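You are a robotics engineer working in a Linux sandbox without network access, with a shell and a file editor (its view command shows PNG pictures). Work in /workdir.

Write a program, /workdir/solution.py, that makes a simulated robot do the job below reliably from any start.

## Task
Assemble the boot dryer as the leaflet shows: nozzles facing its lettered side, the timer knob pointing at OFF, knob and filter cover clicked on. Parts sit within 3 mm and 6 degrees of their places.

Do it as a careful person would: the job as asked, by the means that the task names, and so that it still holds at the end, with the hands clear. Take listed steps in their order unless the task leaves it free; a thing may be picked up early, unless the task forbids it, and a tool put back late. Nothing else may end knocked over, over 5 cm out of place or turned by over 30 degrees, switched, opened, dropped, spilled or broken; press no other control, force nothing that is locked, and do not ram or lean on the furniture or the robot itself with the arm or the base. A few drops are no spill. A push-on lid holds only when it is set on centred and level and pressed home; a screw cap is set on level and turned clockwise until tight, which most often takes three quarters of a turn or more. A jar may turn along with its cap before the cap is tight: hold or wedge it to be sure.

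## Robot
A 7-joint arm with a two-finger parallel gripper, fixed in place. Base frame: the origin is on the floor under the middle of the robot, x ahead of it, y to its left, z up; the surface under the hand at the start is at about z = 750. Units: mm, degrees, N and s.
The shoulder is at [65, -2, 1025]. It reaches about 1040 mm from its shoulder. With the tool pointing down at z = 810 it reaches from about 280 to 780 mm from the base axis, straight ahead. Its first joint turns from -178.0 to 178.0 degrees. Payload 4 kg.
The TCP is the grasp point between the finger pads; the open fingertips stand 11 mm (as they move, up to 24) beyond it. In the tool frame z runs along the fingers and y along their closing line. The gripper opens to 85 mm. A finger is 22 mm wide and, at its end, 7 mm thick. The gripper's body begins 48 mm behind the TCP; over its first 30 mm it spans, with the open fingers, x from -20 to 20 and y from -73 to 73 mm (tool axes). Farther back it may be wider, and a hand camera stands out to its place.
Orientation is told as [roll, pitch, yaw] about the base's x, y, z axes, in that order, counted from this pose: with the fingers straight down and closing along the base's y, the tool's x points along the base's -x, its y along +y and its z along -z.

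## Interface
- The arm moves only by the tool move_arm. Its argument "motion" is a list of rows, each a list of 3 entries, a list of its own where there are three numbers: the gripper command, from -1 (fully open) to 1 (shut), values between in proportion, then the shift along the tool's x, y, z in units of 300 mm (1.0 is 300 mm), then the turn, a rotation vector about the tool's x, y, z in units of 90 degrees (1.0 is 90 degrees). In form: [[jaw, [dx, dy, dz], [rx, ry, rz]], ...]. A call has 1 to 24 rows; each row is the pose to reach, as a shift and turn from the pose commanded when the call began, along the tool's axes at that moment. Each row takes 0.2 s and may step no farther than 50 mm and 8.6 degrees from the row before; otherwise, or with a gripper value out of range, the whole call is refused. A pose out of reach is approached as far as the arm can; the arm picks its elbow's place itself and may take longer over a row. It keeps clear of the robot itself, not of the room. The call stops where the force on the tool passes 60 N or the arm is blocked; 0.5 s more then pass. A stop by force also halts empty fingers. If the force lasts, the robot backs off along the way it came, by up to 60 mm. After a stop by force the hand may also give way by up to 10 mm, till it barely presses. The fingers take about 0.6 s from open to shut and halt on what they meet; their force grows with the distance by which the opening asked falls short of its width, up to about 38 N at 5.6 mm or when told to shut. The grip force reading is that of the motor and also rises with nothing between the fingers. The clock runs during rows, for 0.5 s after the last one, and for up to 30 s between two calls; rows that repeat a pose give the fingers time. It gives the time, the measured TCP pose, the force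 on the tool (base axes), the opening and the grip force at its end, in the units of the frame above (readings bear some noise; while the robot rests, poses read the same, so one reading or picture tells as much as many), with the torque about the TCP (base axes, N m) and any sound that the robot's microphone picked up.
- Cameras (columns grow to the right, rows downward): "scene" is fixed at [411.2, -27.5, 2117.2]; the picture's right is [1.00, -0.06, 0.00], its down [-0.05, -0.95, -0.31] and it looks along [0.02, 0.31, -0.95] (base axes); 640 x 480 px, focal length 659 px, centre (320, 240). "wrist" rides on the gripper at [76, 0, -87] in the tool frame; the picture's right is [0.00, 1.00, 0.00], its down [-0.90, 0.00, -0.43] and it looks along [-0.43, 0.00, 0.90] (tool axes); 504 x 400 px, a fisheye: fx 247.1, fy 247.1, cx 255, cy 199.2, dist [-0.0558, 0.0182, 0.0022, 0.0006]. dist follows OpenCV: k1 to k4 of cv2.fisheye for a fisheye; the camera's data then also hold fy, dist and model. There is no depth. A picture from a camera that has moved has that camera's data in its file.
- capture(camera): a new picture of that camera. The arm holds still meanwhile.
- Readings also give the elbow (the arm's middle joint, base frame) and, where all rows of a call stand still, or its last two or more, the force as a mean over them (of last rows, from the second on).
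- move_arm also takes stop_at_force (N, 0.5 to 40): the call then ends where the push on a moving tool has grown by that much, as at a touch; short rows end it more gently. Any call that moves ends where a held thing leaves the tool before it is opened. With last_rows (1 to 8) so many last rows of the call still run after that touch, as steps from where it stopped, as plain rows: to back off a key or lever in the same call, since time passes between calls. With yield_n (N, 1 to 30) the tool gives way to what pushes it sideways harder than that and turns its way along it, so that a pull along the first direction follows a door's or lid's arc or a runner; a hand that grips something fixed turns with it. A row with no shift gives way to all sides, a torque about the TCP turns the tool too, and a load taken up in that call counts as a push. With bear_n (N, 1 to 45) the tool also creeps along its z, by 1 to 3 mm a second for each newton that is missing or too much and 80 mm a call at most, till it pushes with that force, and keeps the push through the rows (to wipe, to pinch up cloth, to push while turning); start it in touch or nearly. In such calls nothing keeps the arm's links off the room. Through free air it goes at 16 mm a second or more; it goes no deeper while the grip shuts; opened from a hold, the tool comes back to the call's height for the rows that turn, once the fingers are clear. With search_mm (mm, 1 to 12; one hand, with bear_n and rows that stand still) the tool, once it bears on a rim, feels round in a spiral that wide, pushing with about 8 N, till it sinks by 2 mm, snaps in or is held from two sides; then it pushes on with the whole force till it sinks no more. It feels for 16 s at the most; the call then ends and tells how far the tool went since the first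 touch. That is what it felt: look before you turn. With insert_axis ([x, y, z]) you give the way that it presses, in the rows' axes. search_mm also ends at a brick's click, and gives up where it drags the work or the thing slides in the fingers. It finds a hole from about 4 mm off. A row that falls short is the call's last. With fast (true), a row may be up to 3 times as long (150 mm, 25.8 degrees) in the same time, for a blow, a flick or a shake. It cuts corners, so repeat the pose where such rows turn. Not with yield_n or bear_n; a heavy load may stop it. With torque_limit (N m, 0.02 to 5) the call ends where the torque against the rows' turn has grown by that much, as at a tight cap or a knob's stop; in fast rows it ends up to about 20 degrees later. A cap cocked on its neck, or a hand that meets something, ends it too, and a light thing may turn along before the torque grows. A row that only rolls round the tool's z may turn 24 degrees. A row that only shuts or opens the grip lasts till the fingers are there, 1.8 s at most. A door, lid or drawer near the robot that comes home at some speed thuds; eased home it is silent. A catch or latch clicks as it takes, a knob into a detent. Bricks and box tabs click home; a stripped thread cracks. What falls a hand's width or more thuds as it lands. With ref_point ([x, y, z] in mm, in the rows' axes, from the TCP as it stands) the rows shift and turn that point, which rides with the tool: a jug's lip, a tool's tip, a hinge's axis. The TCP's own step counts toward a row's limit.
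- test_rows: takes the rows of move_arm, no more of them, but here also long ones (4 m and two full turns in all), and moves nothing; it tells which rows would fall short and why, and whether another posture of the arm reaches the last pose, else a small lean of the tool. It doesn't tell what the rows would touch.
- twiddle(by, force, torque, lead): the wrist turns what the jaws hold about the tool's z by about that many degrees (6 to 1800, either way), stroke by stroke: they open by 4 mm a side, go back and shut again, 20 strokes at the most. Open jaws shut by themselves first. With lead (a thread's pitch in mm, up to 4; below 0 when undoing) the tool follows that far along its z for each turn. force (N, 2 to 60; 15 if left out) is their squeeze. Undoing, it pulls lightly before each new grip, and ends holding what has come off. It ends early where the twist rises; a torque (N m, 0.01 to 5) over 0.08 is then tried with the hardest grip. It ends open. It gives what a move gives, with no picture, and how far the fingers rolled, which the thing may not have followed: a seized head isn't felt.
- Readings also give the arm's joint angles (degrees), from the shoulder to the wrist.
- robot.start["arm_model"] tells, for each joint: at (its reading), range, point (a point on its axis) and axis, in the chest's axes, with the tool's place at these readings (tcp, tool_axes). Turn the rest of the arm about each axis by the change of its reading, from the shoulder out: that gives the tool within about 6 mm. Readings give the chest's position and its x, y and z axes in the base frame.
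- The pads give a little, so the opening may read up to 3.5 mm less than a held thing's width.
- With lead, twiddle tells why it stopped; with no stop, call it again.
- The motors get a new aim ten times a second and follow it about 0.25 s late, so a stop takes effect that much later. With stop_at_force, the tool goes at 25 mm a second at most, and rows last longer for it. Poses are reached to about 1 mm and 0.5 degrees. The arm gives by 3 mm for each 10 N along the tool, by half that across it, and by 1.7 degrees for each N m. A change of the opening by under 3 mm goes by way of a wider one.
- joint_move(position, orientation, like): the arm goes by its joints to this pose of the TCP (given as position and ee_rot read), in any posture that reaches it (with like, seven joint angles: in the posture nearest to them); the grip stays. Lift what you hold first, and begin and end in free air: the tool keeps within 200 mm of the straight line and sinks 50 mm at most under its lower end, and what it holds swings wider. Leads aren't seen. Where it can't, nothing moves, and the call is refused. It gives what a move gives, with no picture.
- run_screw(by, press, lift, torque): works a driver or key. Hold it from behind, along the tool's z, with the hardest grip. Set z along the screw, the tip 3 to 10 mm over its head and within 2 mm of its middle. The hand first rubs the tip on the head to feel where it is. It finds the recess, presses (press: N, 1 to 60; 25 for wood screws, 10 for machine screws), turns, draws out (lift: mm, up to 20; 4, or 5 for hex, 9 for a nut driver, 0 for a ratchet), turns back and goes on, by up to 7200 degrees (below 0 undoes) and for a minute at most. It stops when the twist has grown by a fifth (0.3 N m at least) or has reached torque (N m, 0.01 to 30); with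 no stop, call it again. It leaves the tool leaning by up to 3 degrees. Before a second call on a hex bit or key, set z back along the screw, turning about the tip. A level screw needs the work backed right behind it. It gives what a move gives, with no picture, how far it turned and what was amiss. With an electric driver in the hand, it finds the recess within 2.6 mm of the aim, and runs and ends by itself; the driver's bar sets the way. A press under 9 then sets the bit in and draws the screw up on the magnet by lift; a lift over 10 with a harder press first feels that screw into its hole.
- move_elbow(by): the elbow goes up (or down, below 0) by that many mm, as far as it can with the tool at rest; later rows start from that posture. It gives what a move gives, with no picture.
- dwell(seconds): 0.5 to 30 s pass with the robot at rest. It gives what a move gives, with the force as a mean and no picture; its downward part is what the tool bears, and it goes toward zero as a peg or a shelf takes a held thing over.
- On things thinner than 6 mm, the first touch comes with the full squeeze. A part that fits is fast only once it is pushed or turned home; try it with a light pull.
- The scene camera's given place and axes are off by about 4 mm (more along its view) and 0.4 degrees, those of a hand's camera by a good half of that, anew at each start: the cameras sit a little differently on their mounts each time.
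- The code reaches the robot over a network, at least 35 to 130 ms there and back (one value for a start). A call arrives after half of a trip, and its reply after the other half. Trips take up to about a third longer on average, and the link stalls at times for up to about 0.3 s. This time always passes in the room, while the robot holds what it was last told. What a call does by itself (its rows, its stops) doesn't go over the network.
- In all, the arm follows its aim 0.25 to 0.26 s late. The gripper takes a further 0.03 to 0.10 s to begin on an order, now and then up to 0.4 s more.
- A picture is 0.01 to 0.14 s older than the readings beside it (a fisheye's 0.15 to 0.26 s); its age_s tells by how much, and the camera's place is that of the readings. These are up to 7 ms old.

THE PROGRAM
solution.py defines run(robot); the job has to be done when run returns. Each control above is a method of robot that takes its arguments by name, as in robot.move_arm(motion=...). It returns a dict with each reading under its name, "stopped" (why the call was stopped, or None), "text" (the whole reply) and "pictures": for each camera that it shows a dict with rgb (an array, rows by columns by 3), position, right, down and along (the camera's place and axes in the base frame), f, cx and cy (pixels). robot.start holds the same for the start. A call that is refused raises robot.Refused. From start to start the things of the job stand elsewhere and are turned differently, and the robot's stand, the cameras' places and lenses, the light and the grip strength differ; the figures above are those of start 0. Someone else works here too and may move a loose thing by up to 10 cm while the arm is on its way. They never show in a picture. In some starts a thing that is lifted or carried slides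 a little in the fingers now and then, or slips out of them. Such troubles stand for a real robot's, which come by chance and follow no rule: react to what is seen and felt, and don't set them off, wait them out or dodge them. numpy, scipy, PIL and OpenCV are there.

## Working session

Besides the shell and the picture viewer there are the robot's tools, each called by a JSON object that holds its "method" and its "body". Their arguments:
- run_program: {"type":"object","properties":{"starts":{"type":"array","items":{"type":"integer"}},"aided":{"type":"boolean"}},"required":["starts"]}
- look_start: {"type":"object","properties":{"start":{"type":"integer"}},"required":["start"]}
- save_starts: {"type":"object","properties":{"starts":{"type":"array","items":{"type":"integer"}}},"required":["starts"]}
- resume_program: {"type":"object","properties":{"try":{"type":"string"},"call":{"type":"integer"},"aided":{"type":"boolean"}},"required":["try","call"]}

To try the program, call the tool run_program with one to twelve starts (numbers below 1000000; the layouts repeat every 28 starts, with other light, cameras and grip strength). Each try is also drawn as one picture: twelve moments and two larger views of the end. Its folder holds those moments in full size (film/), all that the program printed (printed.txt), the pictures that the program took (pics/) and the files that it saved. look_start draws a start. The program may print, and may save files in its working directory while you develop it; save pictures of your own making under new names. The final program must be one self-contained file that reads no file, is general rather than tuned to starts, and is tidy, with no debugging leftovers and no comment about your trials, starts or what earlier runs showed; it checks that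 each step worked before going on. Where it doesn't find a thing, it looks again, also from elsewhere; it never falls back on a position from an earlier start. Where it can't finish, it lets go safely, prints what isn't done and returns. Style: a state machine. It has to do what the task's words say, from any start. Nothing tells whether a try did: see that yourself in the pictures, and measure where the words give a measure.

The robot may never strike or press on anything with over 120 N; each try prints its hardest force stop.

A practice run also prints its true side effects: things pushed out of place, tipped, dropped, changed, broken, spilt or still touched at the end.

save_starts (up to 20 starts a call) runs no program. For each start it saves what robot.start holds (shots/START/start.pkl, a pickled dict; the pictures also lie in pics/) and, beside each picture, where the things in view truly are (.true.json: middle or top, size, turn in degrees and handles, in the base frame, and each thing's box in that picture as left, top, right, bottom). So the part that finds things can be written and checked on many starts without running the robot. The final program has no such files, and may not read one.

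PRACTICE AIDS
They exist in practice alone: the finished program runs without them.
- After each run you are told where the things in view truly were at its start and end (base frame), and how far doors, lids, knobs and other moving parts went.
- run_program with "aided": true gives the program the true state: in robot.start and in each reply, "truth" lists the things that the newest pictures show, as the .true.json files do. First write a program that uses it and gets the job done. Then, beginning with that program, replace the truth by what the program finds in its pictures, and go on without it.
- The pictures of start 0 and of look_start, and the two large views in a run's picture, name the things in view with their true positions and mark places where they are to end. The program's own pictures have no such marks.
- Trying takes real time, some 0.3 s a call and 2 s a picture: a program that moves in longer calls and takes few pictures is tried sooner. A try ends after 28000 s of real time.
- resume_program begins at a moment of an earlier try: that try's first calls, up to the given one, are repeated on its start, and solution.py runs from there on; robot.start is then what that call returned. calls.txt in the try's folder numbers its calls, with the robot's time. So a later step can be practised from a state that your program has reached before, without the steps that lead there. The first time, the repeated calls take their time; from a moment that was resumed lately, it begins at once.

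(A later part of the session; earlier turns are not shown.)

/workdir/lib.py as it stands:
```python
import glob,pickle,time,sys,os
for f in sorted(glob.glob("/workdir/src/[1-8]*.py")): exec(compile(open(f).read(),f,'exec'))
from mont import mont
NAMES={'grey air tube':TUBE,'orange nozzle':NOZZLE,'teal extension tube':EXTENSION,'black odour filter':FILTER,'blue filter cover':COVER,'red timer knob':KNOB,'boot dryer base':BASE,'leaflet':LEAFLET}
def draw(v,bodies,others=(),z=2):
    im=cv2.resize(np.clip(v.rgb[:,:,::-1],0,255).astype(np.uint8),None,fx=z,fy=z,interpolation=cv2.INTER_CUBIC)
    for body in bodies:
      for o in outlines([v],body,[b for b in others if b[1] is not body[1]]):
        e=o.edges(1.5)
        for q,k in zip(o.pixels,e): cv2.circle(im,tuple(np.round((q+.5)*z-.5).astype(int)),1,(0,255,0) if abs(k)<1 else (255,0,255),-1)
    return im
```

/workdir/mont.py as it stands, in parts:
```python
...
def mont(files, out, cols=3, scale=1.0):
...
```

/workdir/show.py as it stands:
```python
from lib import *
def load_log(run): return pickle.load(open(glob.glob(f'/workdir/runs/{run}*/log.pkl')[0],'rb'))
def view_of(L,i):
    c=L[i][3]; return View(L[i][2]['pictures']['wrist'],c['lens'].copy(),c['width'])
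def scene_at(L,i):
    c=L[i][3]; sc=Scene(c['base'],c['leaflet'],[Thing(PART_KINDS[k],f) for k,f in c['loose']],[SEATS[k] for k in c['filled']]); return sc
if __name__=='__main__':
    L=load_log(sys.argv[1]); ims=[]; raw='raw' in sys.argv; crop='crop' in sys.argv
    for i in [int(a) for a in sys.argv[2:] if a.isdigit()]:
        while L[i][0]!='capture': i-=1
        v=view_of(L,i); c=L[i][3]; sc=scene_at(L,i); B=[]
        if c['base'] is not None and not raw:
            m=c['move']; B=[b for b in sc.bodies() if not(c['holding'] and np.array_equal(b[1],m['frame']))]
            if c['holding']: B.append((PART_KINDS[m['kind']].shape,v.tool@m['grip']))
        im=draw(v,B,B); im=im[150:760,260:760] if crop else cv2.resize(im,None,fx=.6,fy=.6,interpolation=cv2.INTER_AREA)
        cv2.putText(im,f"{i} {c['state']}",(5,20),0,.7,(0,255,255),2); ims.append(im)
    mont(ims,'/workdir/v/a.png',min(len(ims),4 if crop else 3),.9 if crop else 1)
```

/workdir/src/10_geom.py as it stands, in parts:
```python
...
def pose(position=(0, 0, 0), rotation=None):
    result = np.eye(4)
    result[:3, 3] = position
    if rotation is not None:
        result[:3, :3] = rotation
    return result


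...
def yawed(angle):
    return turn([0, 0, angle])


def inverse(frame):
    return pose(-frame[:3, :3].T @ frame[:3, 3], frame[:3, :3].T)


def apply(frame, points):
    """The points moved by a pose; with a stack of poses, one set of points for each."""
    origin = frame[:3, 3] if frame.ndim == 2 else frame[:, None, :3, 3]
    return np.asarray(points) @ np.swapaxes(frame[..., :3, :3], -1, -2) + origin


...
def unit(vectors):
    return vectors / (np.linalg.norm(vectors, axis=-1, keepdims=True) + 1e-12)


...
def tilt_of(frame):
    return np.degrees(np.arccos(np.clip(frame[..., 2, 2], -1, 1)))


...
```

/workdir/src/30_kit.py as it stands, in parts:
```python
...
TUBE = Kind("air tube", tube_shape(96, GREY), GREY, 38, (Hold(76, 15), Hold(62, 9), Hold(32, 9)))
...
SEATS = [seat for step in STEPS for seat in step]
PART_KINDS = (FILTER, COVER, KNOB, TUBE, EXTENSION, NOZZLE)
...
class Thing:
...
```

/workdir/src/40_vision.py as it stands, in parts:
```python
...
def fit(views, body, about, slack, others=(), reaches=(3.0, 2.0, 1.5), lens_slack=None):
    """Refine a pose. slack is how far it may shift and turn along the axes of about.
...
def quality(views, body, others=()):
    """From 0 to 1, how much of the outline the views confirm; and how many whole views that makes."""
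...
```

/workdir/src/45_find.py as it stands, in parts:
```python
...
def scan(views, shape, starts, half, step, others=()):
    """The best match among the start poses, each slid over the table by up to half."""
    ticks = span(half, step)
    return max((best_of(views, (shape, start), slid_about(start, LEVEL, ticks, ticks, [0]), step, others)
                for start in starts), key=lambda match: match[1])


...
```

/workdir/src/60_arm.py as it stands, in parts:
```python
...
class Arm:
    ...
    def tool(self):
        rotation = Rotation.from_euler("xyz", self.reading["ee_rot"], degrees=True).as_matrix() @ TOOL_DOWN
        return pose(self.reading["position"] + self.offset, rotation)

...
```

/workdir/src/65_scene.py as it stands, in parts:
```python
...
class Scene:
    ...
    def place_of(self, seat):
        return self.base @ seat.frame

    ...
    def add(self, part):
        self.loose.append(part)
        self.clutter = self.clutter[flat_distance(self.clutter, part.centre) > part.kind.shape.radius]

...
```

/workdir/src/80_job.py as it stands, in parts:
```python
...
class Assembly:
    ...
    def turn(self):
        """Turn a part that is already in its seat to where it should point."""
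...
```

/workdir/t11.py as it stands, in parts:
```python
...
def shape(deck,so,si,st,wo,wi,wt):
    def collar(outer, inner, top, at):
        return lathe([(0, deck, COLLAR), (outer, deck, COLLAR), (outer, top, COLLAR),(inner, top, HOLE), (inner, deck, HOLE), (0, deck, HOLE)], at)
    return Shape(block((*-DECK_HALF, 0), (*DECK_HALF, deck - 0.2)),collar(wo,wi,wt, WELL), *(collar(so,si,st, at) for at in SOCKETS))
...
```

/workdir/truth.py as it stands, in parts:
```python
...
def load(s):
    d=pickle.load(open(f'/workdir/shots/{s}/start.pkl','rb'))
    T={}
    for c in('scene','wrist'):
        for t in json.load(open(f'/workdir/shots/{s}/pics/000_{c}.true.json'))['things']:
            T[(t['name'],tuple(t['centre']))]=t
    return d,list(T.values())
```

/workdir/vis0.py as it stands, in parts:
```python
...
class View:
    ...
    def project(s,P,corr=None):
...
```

{"method": "run_program", "body": {"starts": [11,1,3,4,6,7,9,12,13,14,17,21], "aided": true}}

```text
start 11: the program ran to its end; ended at 905 s after 397 calls; force stops 0; side effects: none; picture: runs/020_start11/film.png
truly, at the start (base frame, mm): boot dryer base middle [372.0, 441.0, 787.0], turned -45.0 degrees; grey air tube middle [203.0, 695.0, 798.0], turned -94.0 degrees; orange nozzle middle [78.0, 490.0, 792.0], turned 59.0 degrees; grey air tube middle [546.0, 281.0, 798.0], turned -19.0 degrees; orange nozzle middle [396.0, 155.0, 792.0], turned -13.0 degrees; grey air tube middle [352.0, 658.0, 798.0], turned 82.0 degrees; teal extension tube middle [298.0, 706.0, 783.0], turned 158.0 degrees; orange nozzle middle [143.0, 576.0, 792.0], turned 16.0 degrees; grey air tube middle [422.0, 585.0, 798.0], turned -124.0 degrees; teal extension tube middle [655.0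, 293.0, 783.0], turned 133.0 degrees; orange nozzle middle [527.0, 185.0, 792.0], turned 165.0 degrees; black odour filter middle [181.0, 402.0, 767.0], turned -81.0 degrees; blue filter cover middle [306.0, 283.0, 762.0], turned -46.0 degrees; red timer knob middle [259.0, 369.0, 759.0], turned 111.0 degrees; black brush middle [3.0, 718.0, 766.0], turned -68.0 degrees
truly, at the end (base frame, mm): boot dryer base middle [372.0, 441.0, 787.0], turned -45.0 degrees; grey air tube middle [428.0, 445.0, 841.0], turned 66.0 degrees; orange nozzle middle [253.0, 606.0, 792.0], turned 150.0 degrees; grey air tube middle [629.0, 334.0, 768.0], turned -15.0 degrees; orange nozzle middle [396.0, 155.0, 792.0], turned -13.0 degrees; grey air tube middle [534.0, 303.0, 798.0], turned 0.0 degrees; teal extension tube middle [298.0, 706.0, 783.0], turned 158.0 degrees; orange nozzle middle [143.0, 576.0, 792.0], turned 16.0 degrees; grey air tube middle [345.0, 527.0, 852.0], turned -108.0 degrees; teal extension tube middle [657.0, 293.0, 783.0], turned 132.0 degrees; orange nozzle middle [527.0, 185.0, 792.0], turned 165.0 degrees; black odour filter middle [327.0, 464.0, 819.0], turned -100.0 degrees; blue filter cover middle [306.0, 283.0, 762.0], turned -46.0 degrees; red timer knob middle [343.0, 412.0, 812.0], turned -43.0 degrees
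filled 2 clock 905.0 cpu 163

start 1: the program ran to its end; ended at 556 s after 248 calls; force stops 0; side effects: none; picture: runs/020_start1/film.png
truly, at the start (base frame, mm): boot dryer base middle [354.0, 497.0, 787.0], turned 4.0 degrees; grey air tube middle [121.0, 526.0, 798.0], turned 2.0 degrees; orange nozzle middle [164.0, 429.0, 792.0], turned -40.0 degrees; grey air tube middle [557.0, 606.0, 798.0], turned 93.0 degrees; orange nozzle middle [497.0, 327.0, 792.0], turned -28.0 degrees; grey air tube middle [70.0, 381.0, 798.0], turned -1.0 degrees; teal extension tube middle [-14.0, 623.0, 783.0], turned -142.0 degrees; orange nozzle middle [57.0, 452.0, 792.0], turned 107.0 degrees; grey air tube middle [588.0, 464.0, 798.0], turned -134.0 degrees; teal extension tube middle [629.0, 336.0, 783.0], turned 17.0 degrees; orange nozzle middle [621.0, 563.0, 792.0], turned 171.0 degrees; black odour filter middle [247.0, 351.0, 767.0], turned 10.0 degrees; blue filter cover middle [416.0, 338.0, 762.0], turned -171.0 degrees; red timer knob middle [313.0, 321.0, 759.0], turned -63.0 degrees; black brush middle [-105.0, 410.0, 766.0], turned -23.0 degrees
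truly, at the end (base frame, mm): boot dryer base middle [354.0, 497.0, 787.0], turned 4.0 degrees; grey air tube middle [525.0, 674.0, 769.0], turned -18.0 degrees; orange nozzle middle [164.0, 429.0, 792.0], turned -40.0 degrees; grey air tube middle [557.0, 606.0, 798.0], turned 93.0 degrees; orange nozzle middle [497.0, 327.0, 792.0], turned -28.0 degrees; grey air tube middle [556.0, 411.0, 769.0], turned -25.0 degrees; teal extension tube middle [-14.0, 623.0, 783.0], turned -142.0 degrees; orange nozzle middle [57.0, 452.0, 792.0], turned 107.0 degrees; grey air tube middle [431.0, 545.0, 852.0], turned -117.0 degrees; teal extension tube middle [629.0, 336.0, 783.0], turned 17.0 degrees; orange nozzle middle [621.0, 563.0, 792.0], turned 171.0 degrees; blue filter cover middle [352.0, 533.0, 828.0], turned -62.0 degrees; red timer knob middle [347.0, 433.0, 818.0], turned -12.0 degrees
filled 2 clock 555.8 cpu 95

start 3: the program ran to its end; ended at 1258 s after 521 calls; force stops 0; side effects: none; picture: runs/020_start3/film.png
truly, at the start (base frame, mm): boot dryer base middle [287.0, 516.0, 787.0], turned -46.0 degrees; grey air tube middle [221.0, 782.0, 798.0], turned -65.0 degrees; orange nozzle middle [43.0, 592.0, 792.0], turned -164.0 degrees; grey air tube middle [502.0, 438.0, 798.0], turned -16.0 degrees; orange nozzle middle [423.0, 382.0, 792.0], turned 175.0 degrees; grey air tube middle [202.0, 660.0, 798.0], turned 151.0 degrees; teal extension tube middle [348.0, 649.0, 783.0], turned -96.0 degrees; orange nozzle middle [141.0, 692.0, 792.0], turned -32.0 degrees; grey air tube middle [546.0, 361.0, 798.0], turned 2.0 degrees; teal extension tube middle [35.0, 493.0, 783.0], turned -44.0 degrees; orange nozzle middle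 [363.0, 199.0, 792.0], turned -12.0 degrees; black odour filter middle [111.0, 555.0, 767.0], turned -45.0 degrees; blue filter cover middle [270.0, 333.0, 762.0], turned 139.0 degrees; red timer knob middle [135.0, 469.0, 759.0], turned 16.0 degrees
truly, at the end (base frame, mm): boot dryer base middle [287.0, 516.0, 787.0], turned -46.0 degrees; grey air tube middle [311.0, 540.0, 850.0], turned 147.0 degrees; orange nozzle middle [177.0, 853.0, 770.0], turned 107.0 degrees; grey air tube middle [403.0, 558.0, 793.0], turned -37.0 degrees; orange nozzle middle [85.0, 438.0, 770.0], turned -35.0 degrees; grey air tube middle [486.0, 615.0, 768.0], turned 68.0 degrees; teal extension tube middle [263.0, 603.0, 917.0], turned -84.0 degrees; orange nozzle middle [558.0, 500.0, 792.0], turned -74.0 degrees; grey air tube middle [263.0, 603.0, 852.0], turned 44.0 degrees; teal extension tube middle [231.0, 494.0, 835.0], turned -59.0 degrees; orange nozzle middle [255.0, 597.0, 976.0], turned -46.0 degrees; black odour filter middle [281.0, 505.0, 822.0], turned -151.0 degrees; blue filter cover middle [325.0, 479.0, 814.0], turned 81.0 degrees; red timer knob middle [104.0, 556.0, 759.0], turned 61.0 degrees
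filled 4 clock 1258.2 cpu 322

start 4: the program ran to its end; ended at 778 s after 353 calls; force stops 0; side effects: none; picture: runs/020_start4/film.png
truly, at the start (base frame, mm): boot dryer base middle [454.0, 473.0, 787.0], turned -45.0 degrees; grey air tube middle [461.0, 646.0, 798.0], turned -45.0 degrees; orange nozzle middle [194.0, 452.0, 792.0], turned -14.0 degrees; grey air tube middle [365.0, 235.0, 798.0], turned -86.0 degrees; orange nozzle middle [475.0, 198.0, 792.0], turned 134.0 degrees; grey air tube middle [312.0, 713.0, 798.0], turned 87.0 degrees; teal extension tube middle [89.0, 535.0, 783.0], turned -59.0 degrees; orange nozzle middle [197.0, 587.0, 792.0], turned 54.0 degrees; grey air tube middle [683.0, 313.0, 798.0], turned -100.0 degrees; teal extension tube middle [310.0, 552.0, 783.0], turned -128.0 degrees; orange nozzle middle [569.0, 314.0, 792.0], turned -56.0 degrees; black odour filter middle [279.0, 392.0, 767.0], turned -48.0 degrees; blue filter cover middle [384.0, 354.0, 762.0], turned -169.0 degrees; red timer knob middle [326.0, 297.0, 759.0], turned 58.0 degrees
truly, at the end (base frame, mm): boot dryer base middle [454.0, 473.0, 787.0], turned -45.0 degrees; grey air tube middle [428.0, 559.0, 852.0], turned -45.0 degrees; orange nozzle middle [360.0, 492.0, 926.0], turned -46.0 degrees; grey air tube middle [367.0, 499.0, 852.0], turned -72.0 degrees; orange nozzle middle [421.0, 552.0, 976.0], turned -46.0 degrees; grey air tube middle [655.0, 316.0, 769.0], turned -94.0 degrees; teal extension tube middle [542.0, 447.0, 917.0], turned -103.0 degrees; orange nozzle middle [222.0, 612.0, 770.0], turned -137.0 degrees; grey air tube middle [541.0, 447.0, 852.0], turned -73.0 degrees; teal extension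 tube middle [428.0, 559.0, 917.0], turned -179.0 degrees; orange nozzle middle [569.0, 261.0, 776.0], turned 130.0 degrees; black odour filter middle [434.0, 490.0, 822.0], turned 27.0 degrees; blue filter cover middle [454.0, 278.0, 762.0], turned -154.0 degrees; red timer knob middle [354.0, 421.0, 759.0], turned 78.0 degrees
filled 6 clock 778.2 cpu 146

start 6: the program ran to its end; ended at 1205 s after 524 calls; force stops 0; side effects: scrub nut was pushed out of place; picture: runs/020_start6/film.png
truly, at the start (base frame, mm): boot dryer base middle [365.0, 488.0, 787.0], turned -47.0 degrees; grey air tube middle [123.0, 766.0, 798.0], turned -31.0 degrees; orange nozzle middle [153.0, 475.0, 792.0], turned -81.0 degrees; grey air tube middle [594.0, 344.0, 798.0], turned 48.0 degrees; orange nozzle middle [418.0, 208.0, 792.0], turned 37.0 degrees; grey air tube middle [390.0, 638.0, 798.0], turned 90.0 degrees; teal extension tube middle [126.0, 665.0, 783.0], turned 83.0 degrees; orange nozzle middle [225.0, 677.0, 792.0], turned 97.0 degrees; grey air tube middle [552.0, 475.0, 798.0], turned -131.0 degrees; teal extension tube middle [451.0, 318.0, 783.0], turned -138.0 degrees; orange nozzle middle [532.0, 209.0, 792.0], turned 130.0 degrees; black odour filter middle [188.0, 573.0, 767.0], turned -68.0 degrees; blue filter cover middle [260.0, 319.0, 762.0], turned -179.0 degrees; red timer knob middle [242.0, 428.0, 759.0], turned -68.0 degrees; black brush middle [4.0, 718.0, 766.0], turned -68.0 degrees
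truly, at the end (base frame, mm): boot dryer base middle [365.0, 488.0, 787.0], turned -47.0 degrees; grey air tube middle [512.0, 600.0, 794.0], turned -62.0 degrees; orange nozzle middle [194.0, 337.0, 770.0], turned 0.0 degrees; grey air tube middle [342.0, 576.0, 852.0], turned 74.0 degrees; orange nozzle middle [376.0, 324.0, 777.0], turned -102.0 degrees; grey air tube middle [433.0, 603.0, 769.0], turned -53.0 degrees; teal extension tube middle [342.0, 576.0, 917.0], turned 85.0 degrees; orange nozzle middle [334.0, 569.0, 976.0], turned -47.0 degrees; grey air tube middle [648.0, 458.0, 769.0], turned -109.0 degrees; teal extension tube middle [536.0, 441.0, 769.0], turned -151.0 degrees; orange nozzle middle [532.0, 209.0, 792.0], turned 130.0 degrees; blue filter cover middle [399.0, 516.0, 832.0], turned 161.0 degrees; red timer knob middle [298.0, 456.0, 817.0], turned -5.0 degrees
filled 4 clock 1205.3 cpu 249

start 7: the program ran to its end; ended at 526 s after 247 calls; force stops 0; side effects: none; picture: runs/020_start7/film.png
truly, at the start (base frame, mm): boot dryer base middle [401.0, 593.0, 787.0], turned -58.0 degrees; grey air tube middle [115.0, 602.0, 798.0], turned -83.0 degrees; orange nozzle middle [208.0, 549.0, 792.0], turned -29.0 degrees; grey air tube middle [600.0, 413.0, 798.0], turned -56.0 degrees; orange nozzle middle [492.0, 349.0, 792.0], turned 70.0 degrees; grey air tube middle [311.0, 412.0, 798.0], turned -21.0 degrees; teal extension tube middle [248.0, 679.0, 783.0], turned -146.0 degrees; orange nozzle middle [154.0, 672.0, 792.0], turned -62.0 degrees; grey air tube middle [523.0, 466.0, 798.0], turned -117.0 degrees; teal extension tube middle [702.0, 378.0, 783.0], turned -97.0 degrees; orange nozzle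 middle [516.0, 221.0, 792.0], turned -76.0 degrees; black odour filter middle [276.0, 498.0, 767.0], turned -14.0 degrees; blue filter cover middle [356.0, 322.0, 762.0], turned 125.0 degrees; red timer knob middle [357.0, 451.0, 759.0], turned 130.0 degrees
truly, at the end (base frame, mm): boot dryer base middle [401.0, 593.0, 787.0], turned -58.0 degrees; grey air tube middle [115.0, 602.0, 798.0], turned -83.0 degrees; orange nozzle middle [208.0, 549.0, 792.0], turned -29.0 degrees; grey air tube middle [600.0, 413.0, 798.0], turned -56.0 degrees; orange nozzle middle [492.0, 349.0, 792.0], turned 70.0 degrees; grey air tube middle [311.0, 415.0, 798.0], turned -11.0 degrees; teal extension tube middle [248.0, 679.0, 783.0], turned -146.0 degrees; orange nozzle middle [154.0, 672.0, 792.0], turned -62.0 degrees; grey air tube middle [395.0, 684.0, 852.0], turned -111.0 degrees; teal extension tube middle [702.0, 378.0, 783.0], turned -97.0 degrees; orange nozzle middle [516.0, 221.0, 792.0], turned -76.0 degrees; blue filter cover middle [431.0, 610.0, 832.0], turned 129.0 degrees; red timer knob middle [367.0, 572.0, 812.0], turned -58.0 degrees
filled 2 clock 526.1 cpu 62

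start 9: the program ran to its end; ended at 702 s after 297 calls; force stops 0; side effects: none; picture: runs/020_start9/film.png
truly, at the start (base frame, mm): boot dryer base middle [526.0, 292.0, 787.0], turned 150.0 degrees; grey air tube middle [387.0, 170.0, 798.0], turned -32.0 degrees; orange nozzle middle [266.0, 329.0, 792.0], turned -48.0 degrees; grey air tube middle [732.0, 144.0, 798.0], turned 92.0 degrees; orange nozzle middle [578.0, -22.0, 792.0], turned -169.0 degrees; grey air tube middle [305.0, 260.0, 798.0], turned 45.0 degrees; teal extension tube middle [360.0, 514.0, 783.0], turned -134.0 degrees; orange nozzle middle [221.0, 409.0, 792.0], turned -14.0 degrees; grey air tube middle [860.0, 184.0, 798.0], turned -6.0 degrees; teal extension tube middle [639.0, 62.0, 783.0], turned 114.0 degrees; orange nozzle middle [746.0, 48.0, 792.0], turned -77.0 degrees; black odour filter middle [329.0, 382.0, 767.0], turned -20.0 degrees; blue filter cover middle [501.0, 55.0, 762.0], turned -17.0 degrees; red timer knob middle [296.0, 178.0, 759.0], turned -68.0 degrees; black brush middle [145.0, 506.0, 766.0], turned -68.0 degrees
truly, at the end (base frame, mm): boot dryer base middle [526.0, 292.0, 787.0], turned 150.0 degrees; grey air tube middle [526.0, 434.0, 798.0], turned -19.0 degrees; orange nozzle middle [266.0, 329.0, 792.0], turned -48.0 degrees; grey air tube middle [616.0, 288.0, 852.0], turned 90.0 degrees; orange nozzle middle [578.0, -22.0, 792.0], turned -169.0 degrees; grey air tube middle [328.0, 184.0, 798.0], turned -15.0 degrees; teal extension tube middle [360.0, 514.0, 783.0], turned -134.0 degrees; orange nozzle middle [221.0, 409.0, 792.0], turned -14.0 degrees; grey air tube middle [860.0, 184.0, 798.0], turned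 -6.0 degrees; teal extension tube middle [639.0, 62.0, 783.0], turned 114.0 degrees; orange nozzle middle [746.0, 48.0, 792.0], turned -77.0 degrees; blue filter cover middle [502.0, 266.0, 832.0], turned 19.0 degrees; red timer knob middle [546.0, 326.0, 812.0], turned 150.0 degrees
filled 2 clock 701.9 cpu 141

start 12: the program ran to its end; ended at 769 s after 357 calls; force stops 0; side effects: air extension on the floor; picture: runs/020_start12/film.png
truly, at the start (base frame, mm): boot dryer base middle [690.0, 148.0, 787.0], turned -94.0 degrees; grey air tube middle [474.0, 264.0, 798.0], turned 166.0 degrees; orange nozzle middle [559.0, 323.0, 792.0], turned -56.0 degrees; grey air tube middle [833.0, 131.0, 798.0], turned -174.0 degrees; orange nozzle middle [543.0, -45.0, 792.0], turned -138.0 degrees; grey air tube middle [762.0, 437.0, 798.0], turned -24.0 degrees; teal extension tube middle [595.0, 425.0, 783.0], turned 111.0 degrees; orange nozzle middle [676.0, 371.0, 792.0], turned -123.0 degrees; grey air tube middle [756.0, -163.0, 798.0], turned -148.0 degrees; teal extension tube middle [627.0, -78.0, 783.0], turned -65.0 degrees; orange nozzle middle [512.0, -194.0, 792.0], turned -123.0 degrees; black odour filter middle [538.0, 221.0, 767.0], turned -111.0 degrees; blue filter cover middle [550.0, 120.0, 762.0], turned 169.0 degrees; red timer knob middle [466.0, 124.0, 759.0], turned -122.0 degrees
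truly, at the end (base frame, mm): boot dryer base middle [690.0, 148.0, 787.0], turned -94.0 degrees; grey air tube middle [738.0, 224.0, 852.0], turned 58.0 degrees; orange nozzle middle [559.0, 323.0, 792.0], turned -56.0 degrees; grey air tube middle [815.0, 51.0, 769.0], turned 81.0 degrees; orange nozzle middle [543.0, -45.0, 792.0], turned -138.0 degrees; grey air tube middle [745.0, 278.0, 768.0], turned 86.0 degrees; orange nozzle middle [510.0, 222.0, 792.0], turned -59.0 degrees; grey air tube middle [728.0, 65.0, 852.0], turned -122.0 degrees; teal extension tube middle [688.0, 198.0, 835.0], turned -25.0 degrees; orange nozzle middle [512.0, -194.0, 792.0], turned -123.0 degrees; black odour filter middle [729.0, 142.0, 834.0], turned -60.0 degrees; blue filter cover middle [550.0, 120.0, 762.0], turned 169.0 degrees; red timer knob middle [650.0, 150.0, 812.0], turned -94.0 degrees
filled 3 clock 769.3 cpu 125

start 13: the program ran to its end; ended at 1241 s after 454 calls; force stops 0; side effects: none; picture: runs/020_start13/film.png
truly, at the start (base frame, mm): boot dryer base middle [382.0, 481.0, 787.0], turned -45.0 degrees; grey air tube middle [231.0, 745.0, 798.0], turned 59.0 degrees; orange nozzle middle [58.0, 522.0, 792.0], turned 101.0 degrees; grey air tube middle [531.0, 363.0, 798.0], turned 92.0 degrees; orange nozzle middle [422.0, 185.0, 792.0], turned 152.0 degrees; grey air tube middle [272.0, 641.0, 798.0], turned -135.0 degrees; teal extension tube middle [362.0, 667.0, 783.0], turned -24.0 degrees; orange nozzle middle [113.0, 611.0, 792.0], turned 4.0 degrees; grey air tube middle [441.0, 299.0, 798.0], turned 112.0 degrees; teal extension tube middle [557.0, 485.0, 783.0], turned -33.0 degrees; orange nozzle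 middle [551.0, 236.0, 792.0], turned 69.0 degrees; black odour filter middle [224.0, 449.0, 767.0], turned -32.0 degrees; blue filter cover middle [338.0, 246.0, 762.0], turned -173.0 degrees; red timer knob middle [299.0, 399.0, 759.0], turned -70.0 degrees
truly, at the end (base frame, mm): boot dryer base middle [382.0, 481.0, 787.0], turned -45.0 degrees; grey air tube middle [503.0, 567.0, 769.0], turned -154.0 degrees; orange nozzle middle [59.0, 523.0, 792.0], turned 102.0 degrees; grey air tube middle [356.0, 569.0, 852.0], turned 167.0 degrees; orange nozzle middle [422.0, 185.0, 792.0], turned 152.0 degrees; grey air tube middle [273.0, 664.0, 769.0], turned -144.0 degrees; teal extension tube middle [356.0, 569.0, 917.0], turned -10.0 degrees; orange nozzle middle [348.0, 562.0, 976.0], turned -45.0 degrees; grey air tube middle [421.0, 445.0, 832.0], turned -67.0 degrees; teal extension tube middle [607.0, 421.0, 783.0], turned -47.0 degrees; orange nozzle middle [551.0, 236.0, 792.0], turned 69.0 degrees; blue filter cover middle [407.0, 506.0, 828.0], turned -120.0 degrees; red timer knob middle [334.0, 430.0, 811.0], turned -57.0 degrees
filled 5 clock 1241.4 cpu 420

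start 14: the program ran to its end; ended at 1581 s after 678 calls; force stops 0; side effects: none; picture: runs/020_start14/film.png
truly, at the start (base frame, mm): boot dryer base middle [454.0, 561.0, 787.0], turned -42.0 degrees; grey air tube middle [343.0, 727.0, 798.0], turned 41.0 degrees; orange nozzle middle [247.0, 620.0, 792.0], turned -167.0 degrees; grey air tube middle [585.0, 431.0, 798.0], turned 49.0 degrees; orange nozzle middle [449.0, 302.0, 792.0], turned -136.0 degrees; grey air tube middle [374.0, 463.0, 798.0], turned 81.0 degrees; teal extension tube middle [148.0, 575.0, 783.0], turned 10.0 degrees; orange nozzle middle [270.0, 772.0, 792.0], turned 166.0 degrees; grey air tube middle [632.0, 385.0, 798.0], turned 11.0 degrees; teal extension tube middle [579.0, 316.0, 783.0], turned -94.0 degrees; orange nozzle middle [518.0, 368.0, 792.0], turned -153.0 degrees; black odour filter middle [224.0, 538.0, 767.0], turned -28.0 degrees; blue filter cover middle [362.0, 340.0, 762.0], turned 3.0 degrees; red timer knob middle [248.0, 470.0, 759.0], turned -130.0 degrees
truly, at the end (base frame, mm): boot dryer base middle [454.0, 561.0, 787.0], turned -42.0 degrees; grey air tube middle [543.0, 540.0, 852.0], turned 74.0 degrees; orange nozzle middle [247.0, 620.0, 792.0], turned -167.0 degrees; grey air tube middle [614.0, 496.0, 768.0], turned 132.0 degrees; orange nozzle middle [449.0, 302.0, 792.0], turned -136.0 degrees; grey air tube middle [337.0, 885.0, 769.0], turned -50.0 degrees; teal extension tube middle [415.0, 647.0, 844.0], turned 78.0 degrees; orange nozzle middle [276.0, 487.0, 792.0], turned 150.0 degrees; grey air tube middle [554.0, 610.0, 769.0], turned -126.0 degrees; teal extension tube middle [535.0, 672.0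, 769.0], turned 49.0 degrees; orange nozzle middle [518.0, 368.0, 792.0], turned -153.0 degrees; black odour filter middle [478.0, 588.0, 819.0], turned -132.0 degrees; blue filter cover middle [485.0, 525.0, 814.0], turned -75.0 degrees; red timer knob middle [428.0, 531.0, 812.0], turned -41.0 degrees
solution.py:742: RuntimeWarning: Degrees of freedom <= 0 for slice
  spreads, axes = np.linalg.eigh(np.cov(flat[line].T, aweights=white[line]))
  c *= np.true_divide(1, fact)
  c *= np.true_divide(1, fact)
filled 4 clock 1580.5 cpu 266

start 17: the program ran to its end; ended at 1374 s after 591 calls; force stops 0; side effects: air tube on the floor; picture: runs/020_start17/film.png
truly, at the start (base frame, mm): boot dryer base middle [456.0, 556.0, 787.0], turned -58.0 degrees; grey air tube middle [393.0, 881.0, 798.0], turned 92.0 degrees; orange nozzle middle [182.0, 544.0, 792.0], turned 49.0 degrees; grey air tube middle [417.0, 367.0, 798.0], turned -6.0 degrees; orange nozzle middle [441.0, 283.0, 792.0], turned -144.0 degrees; grey air tube middle [200.0, 631.0, 798.0], turned 78.0 degrees; teal extension tube middle [286.0, 392.0, 783.0], turned -79.0 degrees; orange nozzle middle [275.0, 687.0, 792.0], turned -65.0 degrees; grey air tube middle [682.0, 293.0, 798.0], turned -40.0 degrees; teal extension tube middle [710.0, 411.0, 783.0], turned 96.0 degrees; orange nozzle middle [631.0, 350.0, 792.0], turned 89.0 degrees; black odour filter middle [259.0, 462.0, 767.0], turned -62.0 degrees; blue filter cover middle [343.0, 338.0, 762.0], turned 50.0 degrees; red timer knob middle [351.0, 467.0, 759.0], turned 2.0 degrees
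truly, at the end (base frame, mm): boot dryer base middle [452.0, 550.0, 787.0], turned -57.0 degrees; grey air tube middle [472.0, 535.0, 845.0], turned 51.0 degrees; orange nozzle middle [679.0, 367.0, 774.0], turned 60.0 degrees; grey air tube middle [445.0, 640.0, 852.0], turned -5.0 degrees; orange nozzle middle [333.0, 399.0, 770.0], turned 54.0 degrees; grey air tube middle [385.0, 690.0, 769.0], turned -54.0 degrees; teal extension tube middle [445.0, 641.0, 917.0], turned -106.0 degrees; orange nozzle middle [436.0, 636.0, 976.0], turned -57.0 degrees; teal extension tube middle [397.0, 555.0, 821.0], turned 123.0 degrees; orange nozzle middle [615.0, 311.0, 770.0], turned 7.0 degrees; black odour filter middle [482.0, 570.0, 819.0], turned -164.0 degrees; blue filter cover middle [476.0, 505.0, 814.0], turned 128.0 degrees; red timer knob middle [419.0, 528.0, 812.0], turned -58.0 degrees
filled 7 clock 1373.8 cpu 196

start 21: the program ran to its end; ended at 638 s after 297 calls; force stops 0; side effects: air extension on the floor; picture: runs/020_start21/film.png
truly, at the start (base frame, mm): boot dryer base middle [441.0, -480.0, 787.0], turned -90.0 degrees; grey air tube middle [362.0, -138.0, 798.0], turned 86.0 degrees; orange nozzle middle [264.0, -300.0, 792.0], turned 78.0 degrees; grey air tube middle [235.0, -468.0, 798.0], turned 1.0 degrees; orange nozzle middle [399.0, -679.0, 792.0], turned 62.0 degrees; grey air tube middle [567.0, -431.0, 798.0], turned 106.0 degrees; teal extension tube middle [650.0, -277.0, 783.0], turned -45.0 degrees; orange nozzle middle [313.0, -222.0, 792.0], turned -87.0 degrees; grey air tube middle [489.0, -787.0, 798.0], turned -109.0 degrees; teal extension tube middle [324.0, -591.0, 783.0],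 turned -25.0 degrees; orange nozzle middle [299.0, -749.0, 792.0], turned 140.0 degrees; black odour filter middle [242.0, -405.0, 767.0], turned -102.0 degrees; blue filter cover middle [241.0, -652.0, 762.0], turned -107.0 degrees; red timer knob middle [291.0, -471.0, 759.0], turned 92.0 degrees; blue spacer middle [475.0, -15.0, 759.0], turned -113.0 degrees; black brush middle [360.0, -45.0, 766.0], turned -113.0 degrees
truly, at the end (base frame, mm): boot dryer base middle [441.0, -479.0, 787.0], turned -90.0 degrees; grey air tube middle [398.0, -560.0, 852.0], turned 60.0 degrees; orange nozzle middle [576.0, -618.0, 770.0], turned -1.0 degrees; grey air tube middle [289.0, -442.0, 769.0], turned 21.0 degrees; orange nozzle middle [399.0, -679.0, 792.0], turned 62.0 degrees; grey air tube middle [484.0, -559.0, 852.0], turned 61.0 degrees; orange nozzle middle [499.0, -293.0, 770.0], turned -47.0 degrees; grey air tube middle [465.0, -402.0, 858.0], turned -62.0 degrees; teal extension tube middle [563.0, -443.0, 769.0], turned 20.0 degrees; orange nozzle middle [299.0, -749.0, 792.0], turned 140.0 degrees; blue filter cover middle [477.0, -479.0, 828.0], turned -62.0 degrees; red timer knob middle [401.0, -479.0, 812.0], turned -91.0 degrees; black brush middle [360.0, -45.0, 766.0], turned -113.0 degrees
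filled 9 clock 638.4 cpu 76
```

```bash
cd /workdir; mkdir -p ds; cat > mk3.py <<'EOF'
# python mk3.py RUN : save the first two view groups of each search as ds/RUN_start_idx.pkl
from show import *
for p in sorted(glob.glob(f'runs/{sys.argv[1]}*/log.pkl')):
    run=p.split('/')[1]; L=pickle.load(open(p,'rb')); i=1
    while i<len(L):
        if L[i][3]['state']!='search': i+=1; continue
        j=i
        while j<len(L) and L[j][3]['state']=='search': j+=1
        I=[k for k in range(i,j) if L[k][0]=='capture'][:8]; i=j
        if not I: continue
        c=L[I[0]][3]; sc=scene_at(L,I[0]); truth={}
        for k in I:
            for t in L[k][2]['truth']:
                if t['name'] in NAMES and NAMES[t['name']] in PART_KINDS: truth[(t['name'],*np.round(np.array(t['centre'])/6))]=t
        known=[p_.centre for p_ in sc.loose]+[apply(sc.place_of(s),s.kind.shape.centre) for s in sc.filled]
        lost=[t for t in truth.values() if min([np.linalg.norm(t['centre']-q) for q in known]+[99])>14 or t['tilt']>8]
        prev=next(L[k] for k in range(I[0]-1,0,-1) if L[k][3]['state']!='search' and L[k][0]!='capture')
        pickle.dump(dict(pics=[(L[k][2]['pictures']['wrist'],L[k][3]['width']) for k in I],ctx=c,lost=lost,start={k:v for k,v in L[0][2].items() if k not in('pictures','truth')},at=prev[2]['position']),open(f'ds/{run[:3]}_{run[9:]}_{I[0]:03d}.pkl','wb'))
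EOF
python mk3.py 020; cat > dsl.py <<'EOF'
from show import *
np.set_printoptions(suppress=True,linewidth=200,precision=1)
from scipy.spatial import ConvexHull
def case(name):
    d=pickle.load(open(f'/workdir/ds/{name}.pkl','rb')); c=d['ctx']
    d['views']=[View(p,c['lens'].copy(),w) for p,w in d['pics']]
    d['scene']=Scene(c['base'],c['leaflet'],[Thing(PART_KINDS[k],f) for k,f in c['loose']],[SEATS[k] for k in c['filled']]); d['kind']=PART_KINDS[c['move']['kind']] if c['move'] else None
    return d
def names(): return sorted(os.path.basename(p)[:-4] for p in glob.glob('/workdir/ds/*.pkl'))
def crop(v,point,half=45,z=3,bodies=()):
    im=draw(v,bodies,(),z); u=((v.project(np.asarray(point,float))+.5)*z).astype(int); h=half*z
    im=cv2.copyMakeBorder(im,h,h,h,h,0); u=np.clip(u,0,v.size*z); return im[u[1]:u[1]+2*h,u[0]:u[0]+2*h].copy()
EOF
python - <<'EOF'
from dsl import *
seen=set()
for n in names():
    d=case(n); b=inverse(d['scene'].base); out=[]
    for t in d['lost']:
        key=(n.split('_')[1],t['name'],*np.round(np.array(t['centre'])/8))
        if key not in seen: out.append('%s %s t%d'%(t['name'].split()[0],apply(b,t['centre']).round().astype(int),t['tilt'])); seen.add(key)
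    if out: print(n[4:],len(d['views']),*out,end=' ; ')
EOF
du -sh ds; grep -h "blocked\|robot's body" runs/020*/details.txt | cut -c1-150 | sort | uniq -c | head
```

```text
11_051 8 black [-23 -28  70] t0 ; 11_090 8 grey [36 44 92] t95 ; 11_125 4 red [-113 -142   10] t0 ; 11_283 8 grey [258 106  19] t90 black [-48 -14  70] t0 ; 12_047 8 black [ 3 38 83] t41 ; 12_104 4 grey [ -87 -171   18] t90 ; 12_166 8 grey [ 88 130  18] t90 ; 12_204 8 grey [-141   45   18] t90 ; 12_269 8 grey [-134   44   17] t90 teal [ 388   26 -732] t90 ; 12_307 8 teal [-50  -7  84] t0 ; 13_046 4 black [-150 -146   17] t0 ; 13_189 4 red [  -2 -116    9] t0 ; 13_215 8 red [  1 -70  61] t0 ; 13_267 8 grey [-208   52   19] t90 ; 13_319 8 grey [52  2 82] t104 ; 13_356 8 grey [ 16 128  19] t90 grey [ 23 144  19] t90 grey [ 13 121  19] t90 grey [ 20 136  19] t90 grey [ 11 113  19] t90 grey [ 21 142  19] t90 ; 14_067 8 blue [10  2 80] t43 ; 14_107 4 red [ -38 -147   15] t86 ; 14_355 4 grey [ -32 -138   19] t90 blue [46 -6 64] t180 ; 14_400 8 grey [161  58  18] t90 grey [-80  44 118] t180 ; 14_438 8 grey [ 34 119  19] t90 ; 14_518 4 teal [-183   65   19] t90 ; 14_586 8 grey [-74 127  19] t90 teal [-88  37  94] t19 ; 14_628 8 grey [-304  164   19] t90 grey [ 41 103  19] t90 teal [-14 136  19] t90 ; 17_067 8 blue [ 24 -12  74] t24 ; 17_284 8 grey [-153   15   18] t90 blue [54 -5 63] t0 ; 17_341 8 grey [ 317   67 -732] t90 ; 17_531 4 grey [ 72  39 105] t12 orange [255 -19  19] t89 orange [ 36   7 225] t32 teal [ 56  30 171] t22 orange [241  39  19] t89 ; 17_567 4 orange [276  91  23] t98 orange [ 36   3 224] t33 teal [ 54  28 171] t23 orange [288   7  19] t89 ; 1_086 4 red [-10 -64  68] t90 ; 1_109 8 grey [ 81  42 102] t0 ; 1_147 8 grey [183 165  19] t90 ; 21_120 8 grey [ -40 -152   19] t90 ; 21_222 8 teal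 [-81  43 167] t0 ; 3_047 8 black [-25 -65  72] t90 ; 3_115 8 grey [ -1  36 100] t0 blue [  7 -38  80] t43 ; 3_156 4 black [  3 -10  72] t90 blue [53  3 64] t180 red [-156 -102    9] t180 ; 3_189 4 teal [-224 -134   33] t0 ; 3_292 8 grey [ 63 202  19] t90 ; 3_329 8 grey [-49  70 100] t0 ; 3_383 8 grey [ 50 114  43] t125 grey [ 67 214  18] t90 ; 3_435 4 teal [-55 144  33] t0 teal [-23 -57  85] t0 ; 4_050 8 black [-25  -2  71] t90 ; 4_090 4 red [ -33 -108    8] t180 ; 4_201 8 grey [ 81 -43 101] t0 ; 4_259 8 teal [ 81  44 166] t0 ; 6_048 4 black [-192  -19   17] t180 ; 6_092 8 black [-1 35 69] t180 blue [ 2 44 83] t29 ; 6_132 4 red [-11 -63  67] t86 ; 6_257 8 grey [-38 127  19] t90 ; 6_293 8 grey [256 112  18] t90 ; 6_346 8 grey [ 17 184  44] t44 grey [214 187  19] t90 blue [ 2 44 83] t29 ; 6_419 4 teal [-270   63   19] t90 teal [150  93  19] t90 ; 7_068 8 blue [ 1 34 81] t11 ; 7_128 4 grey [ 16 132  47] t0 ; 7_151 8 grey [-81  44 101] t0 ; 9_046 4 black [107 134  20] t90 ; 9_106 8 black [ 0 37 69] t180 blue [ 7 36 82] t28 ; 9_163 8 grey [-80 -43 102] t0 ; 9_200 8 grey [  71 -123   48] t0 ; 269M	ds
      1       #221 carry  Fz-2 stop 8: the arm was blocked 
      1       #6 find_base  Fz1 stop 7: the arm was blocked (arm near the robot's body) 
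     72 Setback: the way to the place is blocked.
```

```bash
cd /workdir; python - <<'EOF'
from dsl import *
L=load_log('020_start11')
for i in range(2,11):
    if L[i][0]!='capture': print(i,L[i][0],L[i][2]['position'],L[i][2]['ee_rot'],L[i][2]['joint angles'],L[i][2]['elbow'],L[i][1].get('like') and np.round(L[i][1]['like']),L[i][2]['stopped'])
ims=[]
for n,col in (('11_090','grey'),('13_319','grey'),('3_383','grey'),('14_400','grey'),('12_204','grey'),('6_257','grey')):
    d=case('020_'+n); t=[t for t in d['lost'] if t['name'].startswith(col)][0]
    for v in d['views'][-4:] if n in('11_090','13_319') else d['views'][:4]: ims.append(crop(v,t['centre'],55,3))
mont(ims,'v/a.png',8,.55)
EOF
grep -B8 -A3 "the arm was blocked $" runs/020*/details.txt | cut -c1-170 | head -14
```

```text
2 move_arm [92.1, 451.7, 1123.7] [0.1, 0.0, 0.0] [84.8, 19.3, -1.4, 68.8, 0.5, 91.9, 93.9] [77.0, 138.8, 1420.3] None None
3 joint_move [92.0, 448.6, 1113.8] [-0.3, 30.0, -94.0] [80.0, -1.6, -5.1, 103.2, -1.3, 48.4, 1.6] [65.1, -11.5, 1443.7] [ 86.  -2.   0. 103.  -0.  49.   0.] None
4 move_arm [91.1, 448.2, 1094.6] [0.2, 29.7, -94.2] [80.1, -0.9, -5.9, 106.0, 0.2, 45.1, -0.3] [64.2, -6.6, 1447.0] None None
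6 move_arm [-58.2, 432.8, 1093.7] [0.7, 30.3, -74.4] [176.5, -7.3, 64.8, 108.4, 13.5, 45.0, -11.7] [109.0, 4.7, 1442.8] None stopped in row 7: the arm was blocked (arm near the robot's body); the commanded pose is now the measured one
8 move_arm [342.5, 349.3, 1094.0] [0.1, 29.8, -129.0] [128.9, -8.8, 70.2, 107.8, 15.6, 46.2, -13.7] [103.8, -41.7, 1440.8] None None
9 joint_move [342.6, 349.3, 1093.7] [0.2, 29.7, -129.0] [64.2, -1.4, 12.9, 106.7, 0.9, 45.0, -0.7] [58.6, -8.5, 1445.8] [ 51.  -1.   0. 106.   0.  45.  -0.] None
runs/020_start1/details.txt-Setback: the way to the place is blocked.
runs/020_start1/details.txt-Setback: the way to the place is blocked.
runs/020_start1/details.txt-Setback: the way to the place is blocked.
runs/020_start1/details.txt-Setback: the way to the place is blocked.
runs/020_start1/details.txt-Setback: the way to the place is blocked.
runs/020_start1/details.txt-Setback: the way to the place is blocked.
runs/020_start1/details.txt-      measure [-34.1   0.1 -15.6] [ -0.1 -16.7   0. ] err [ -1.1   0.3 -13.5] yaw - tilt 16.8/26 #219
runs/020_start1/details.txt-Setback: the air tube has slid in the fingers.
runs/020_start1/details.txt:      #221 carry  Fz-2 stop 8: the arm was blocked 
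runs/020_start1/details.txt-Setback: the way to the place is blocked.
runs/020_start1/details.txt-Setback: the way to the place is blocked.
runs/020_start1/details.txt-      measure [  4.   -2.8 -14.6] [ 2.4 -8.9 -0.2] err [ 18.5  22.2 -16.6] yaw - tilt 8.8/53 #231
```

View /workdir/v/a.png

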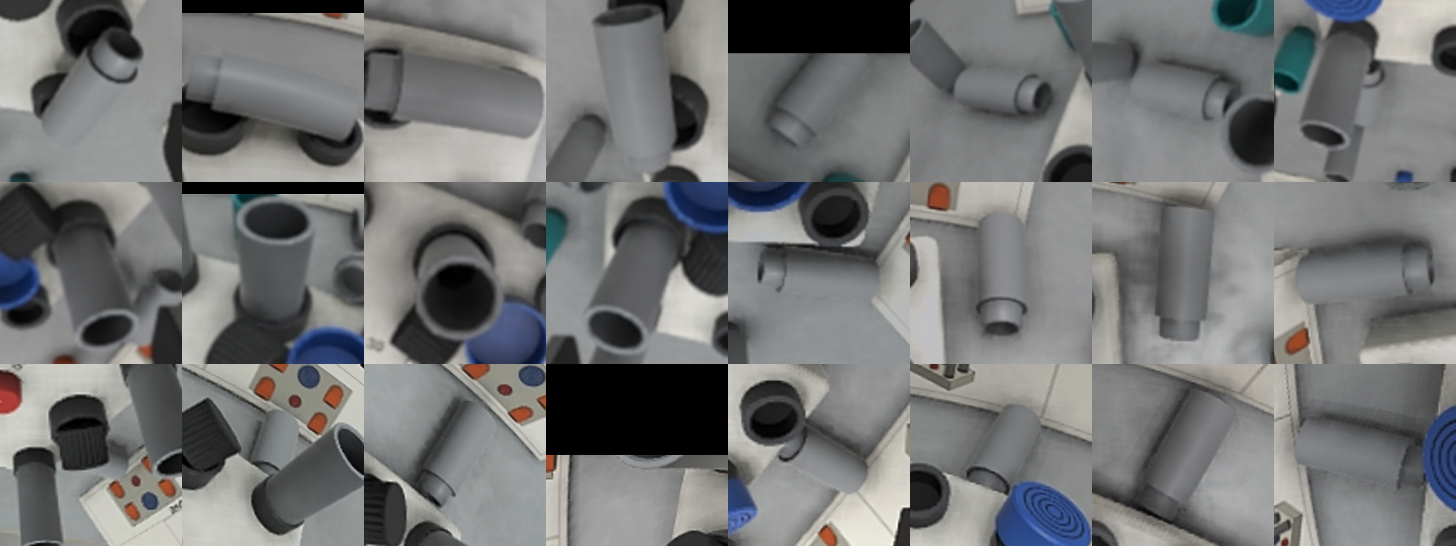

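```bash
cd /workdir; python - <<'EOF'
from dsl import *
ims=[]
for p in sorted(glob.glob('runs/020*/log.pkl')):
    L=pickle.load(open(p,'rb'))
    for i,e in enumerate(L):
        if e[0]=='capture' and e[3]['state'] in('approach','align') and e[3]['move']['kind'] in(3,4) and tilt_of(e[3]['move']['frame'])>45 and len(ims)<8 and (e[3]['state']=='approach' or len(ims)%2):
            v=view_of(L,i); m=e[3]['move']; k=PART_KINDS[m['kind']]; f=v.tool@m['grip'] if e[3]['holding'] else m['frame']
            if unit(v.eye-f[:3,3])@f[:3,2]<0.1: ims.append(crop(v,apply(f,(0,0,30)),60,3)); print(p,i,round(unit(v.eye-f[:3,3])@f[:3,2],2))
mont(ims,'v/a.png',4,1)
EOF
```

```text
Traceback (most recent call last):
  File "<stdin>", line 9, in <module>
  File "/workdir/mont.py", line 5, in mont
    h=max(i.shape[0] for i in ims); w=max(i.shape[1] for i in ims)
ValueError: max() iterable argument is empty
```

View /workdir/v/a.png

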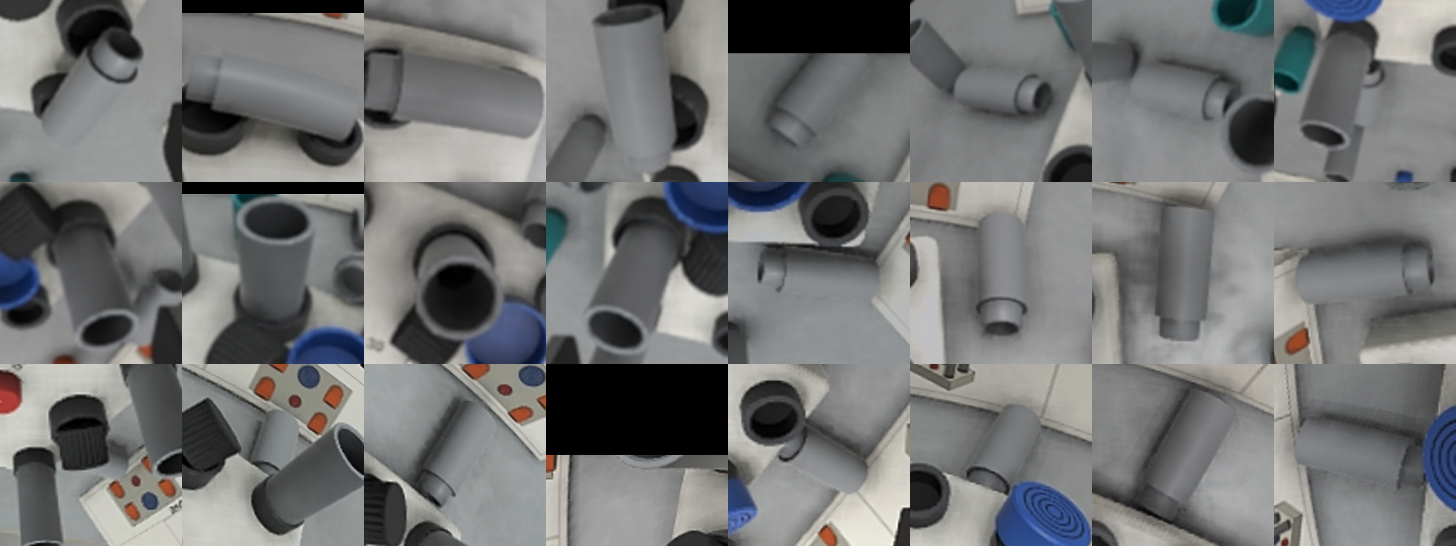

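```bash
cd /workdir; python - <<'EOF'
from dsl import *
ims=[]
for n,vs in (('11_090',(4,6)),('14_400',(1,3))):
    d=case('020_'+n); t=[t for t in d['lost'] if t['name'].startswith('grey')][0]; V=d['views'][-4:] if n=='11_090' else d['views'][:4]
    starts=[]
    for tl in (85,90,95):
      for a in range(0,360,6):
        R=yawed(a)@turn([tl,0,0]); starts.append(pose(t['centre']-R@TUBE.shape.centre,R))
    f,s=scan(V,TUBE.shape,starts,2,2); f=fit(V,(TUBE.shape,f),pose(t['centre']),[3,3,3,3,3,3]); print(s,quality(V,(TUBE.shape,f)),apply(f,TUBE.shape.centre)-t['centre'])
    for k in vs:
        v=d['views'][k]; c=apply(f,(0,0,14)); ims+= [crop(v,c,25,7),crop(v,c,25,7,[(TUBE.shape,f)])]
mont(ims,'v/a.png',4,1)
EOF
```

```text
0.6533788524363244 (np.float64(0.5354116316062424), np.float64(4.000000001)) [-1.7  0.3  0.3]
0.6487229881462172 (np.float64(0.6027390313903134), np.float64(4.000000001)) [-0.2 -0.9  0.6]
```

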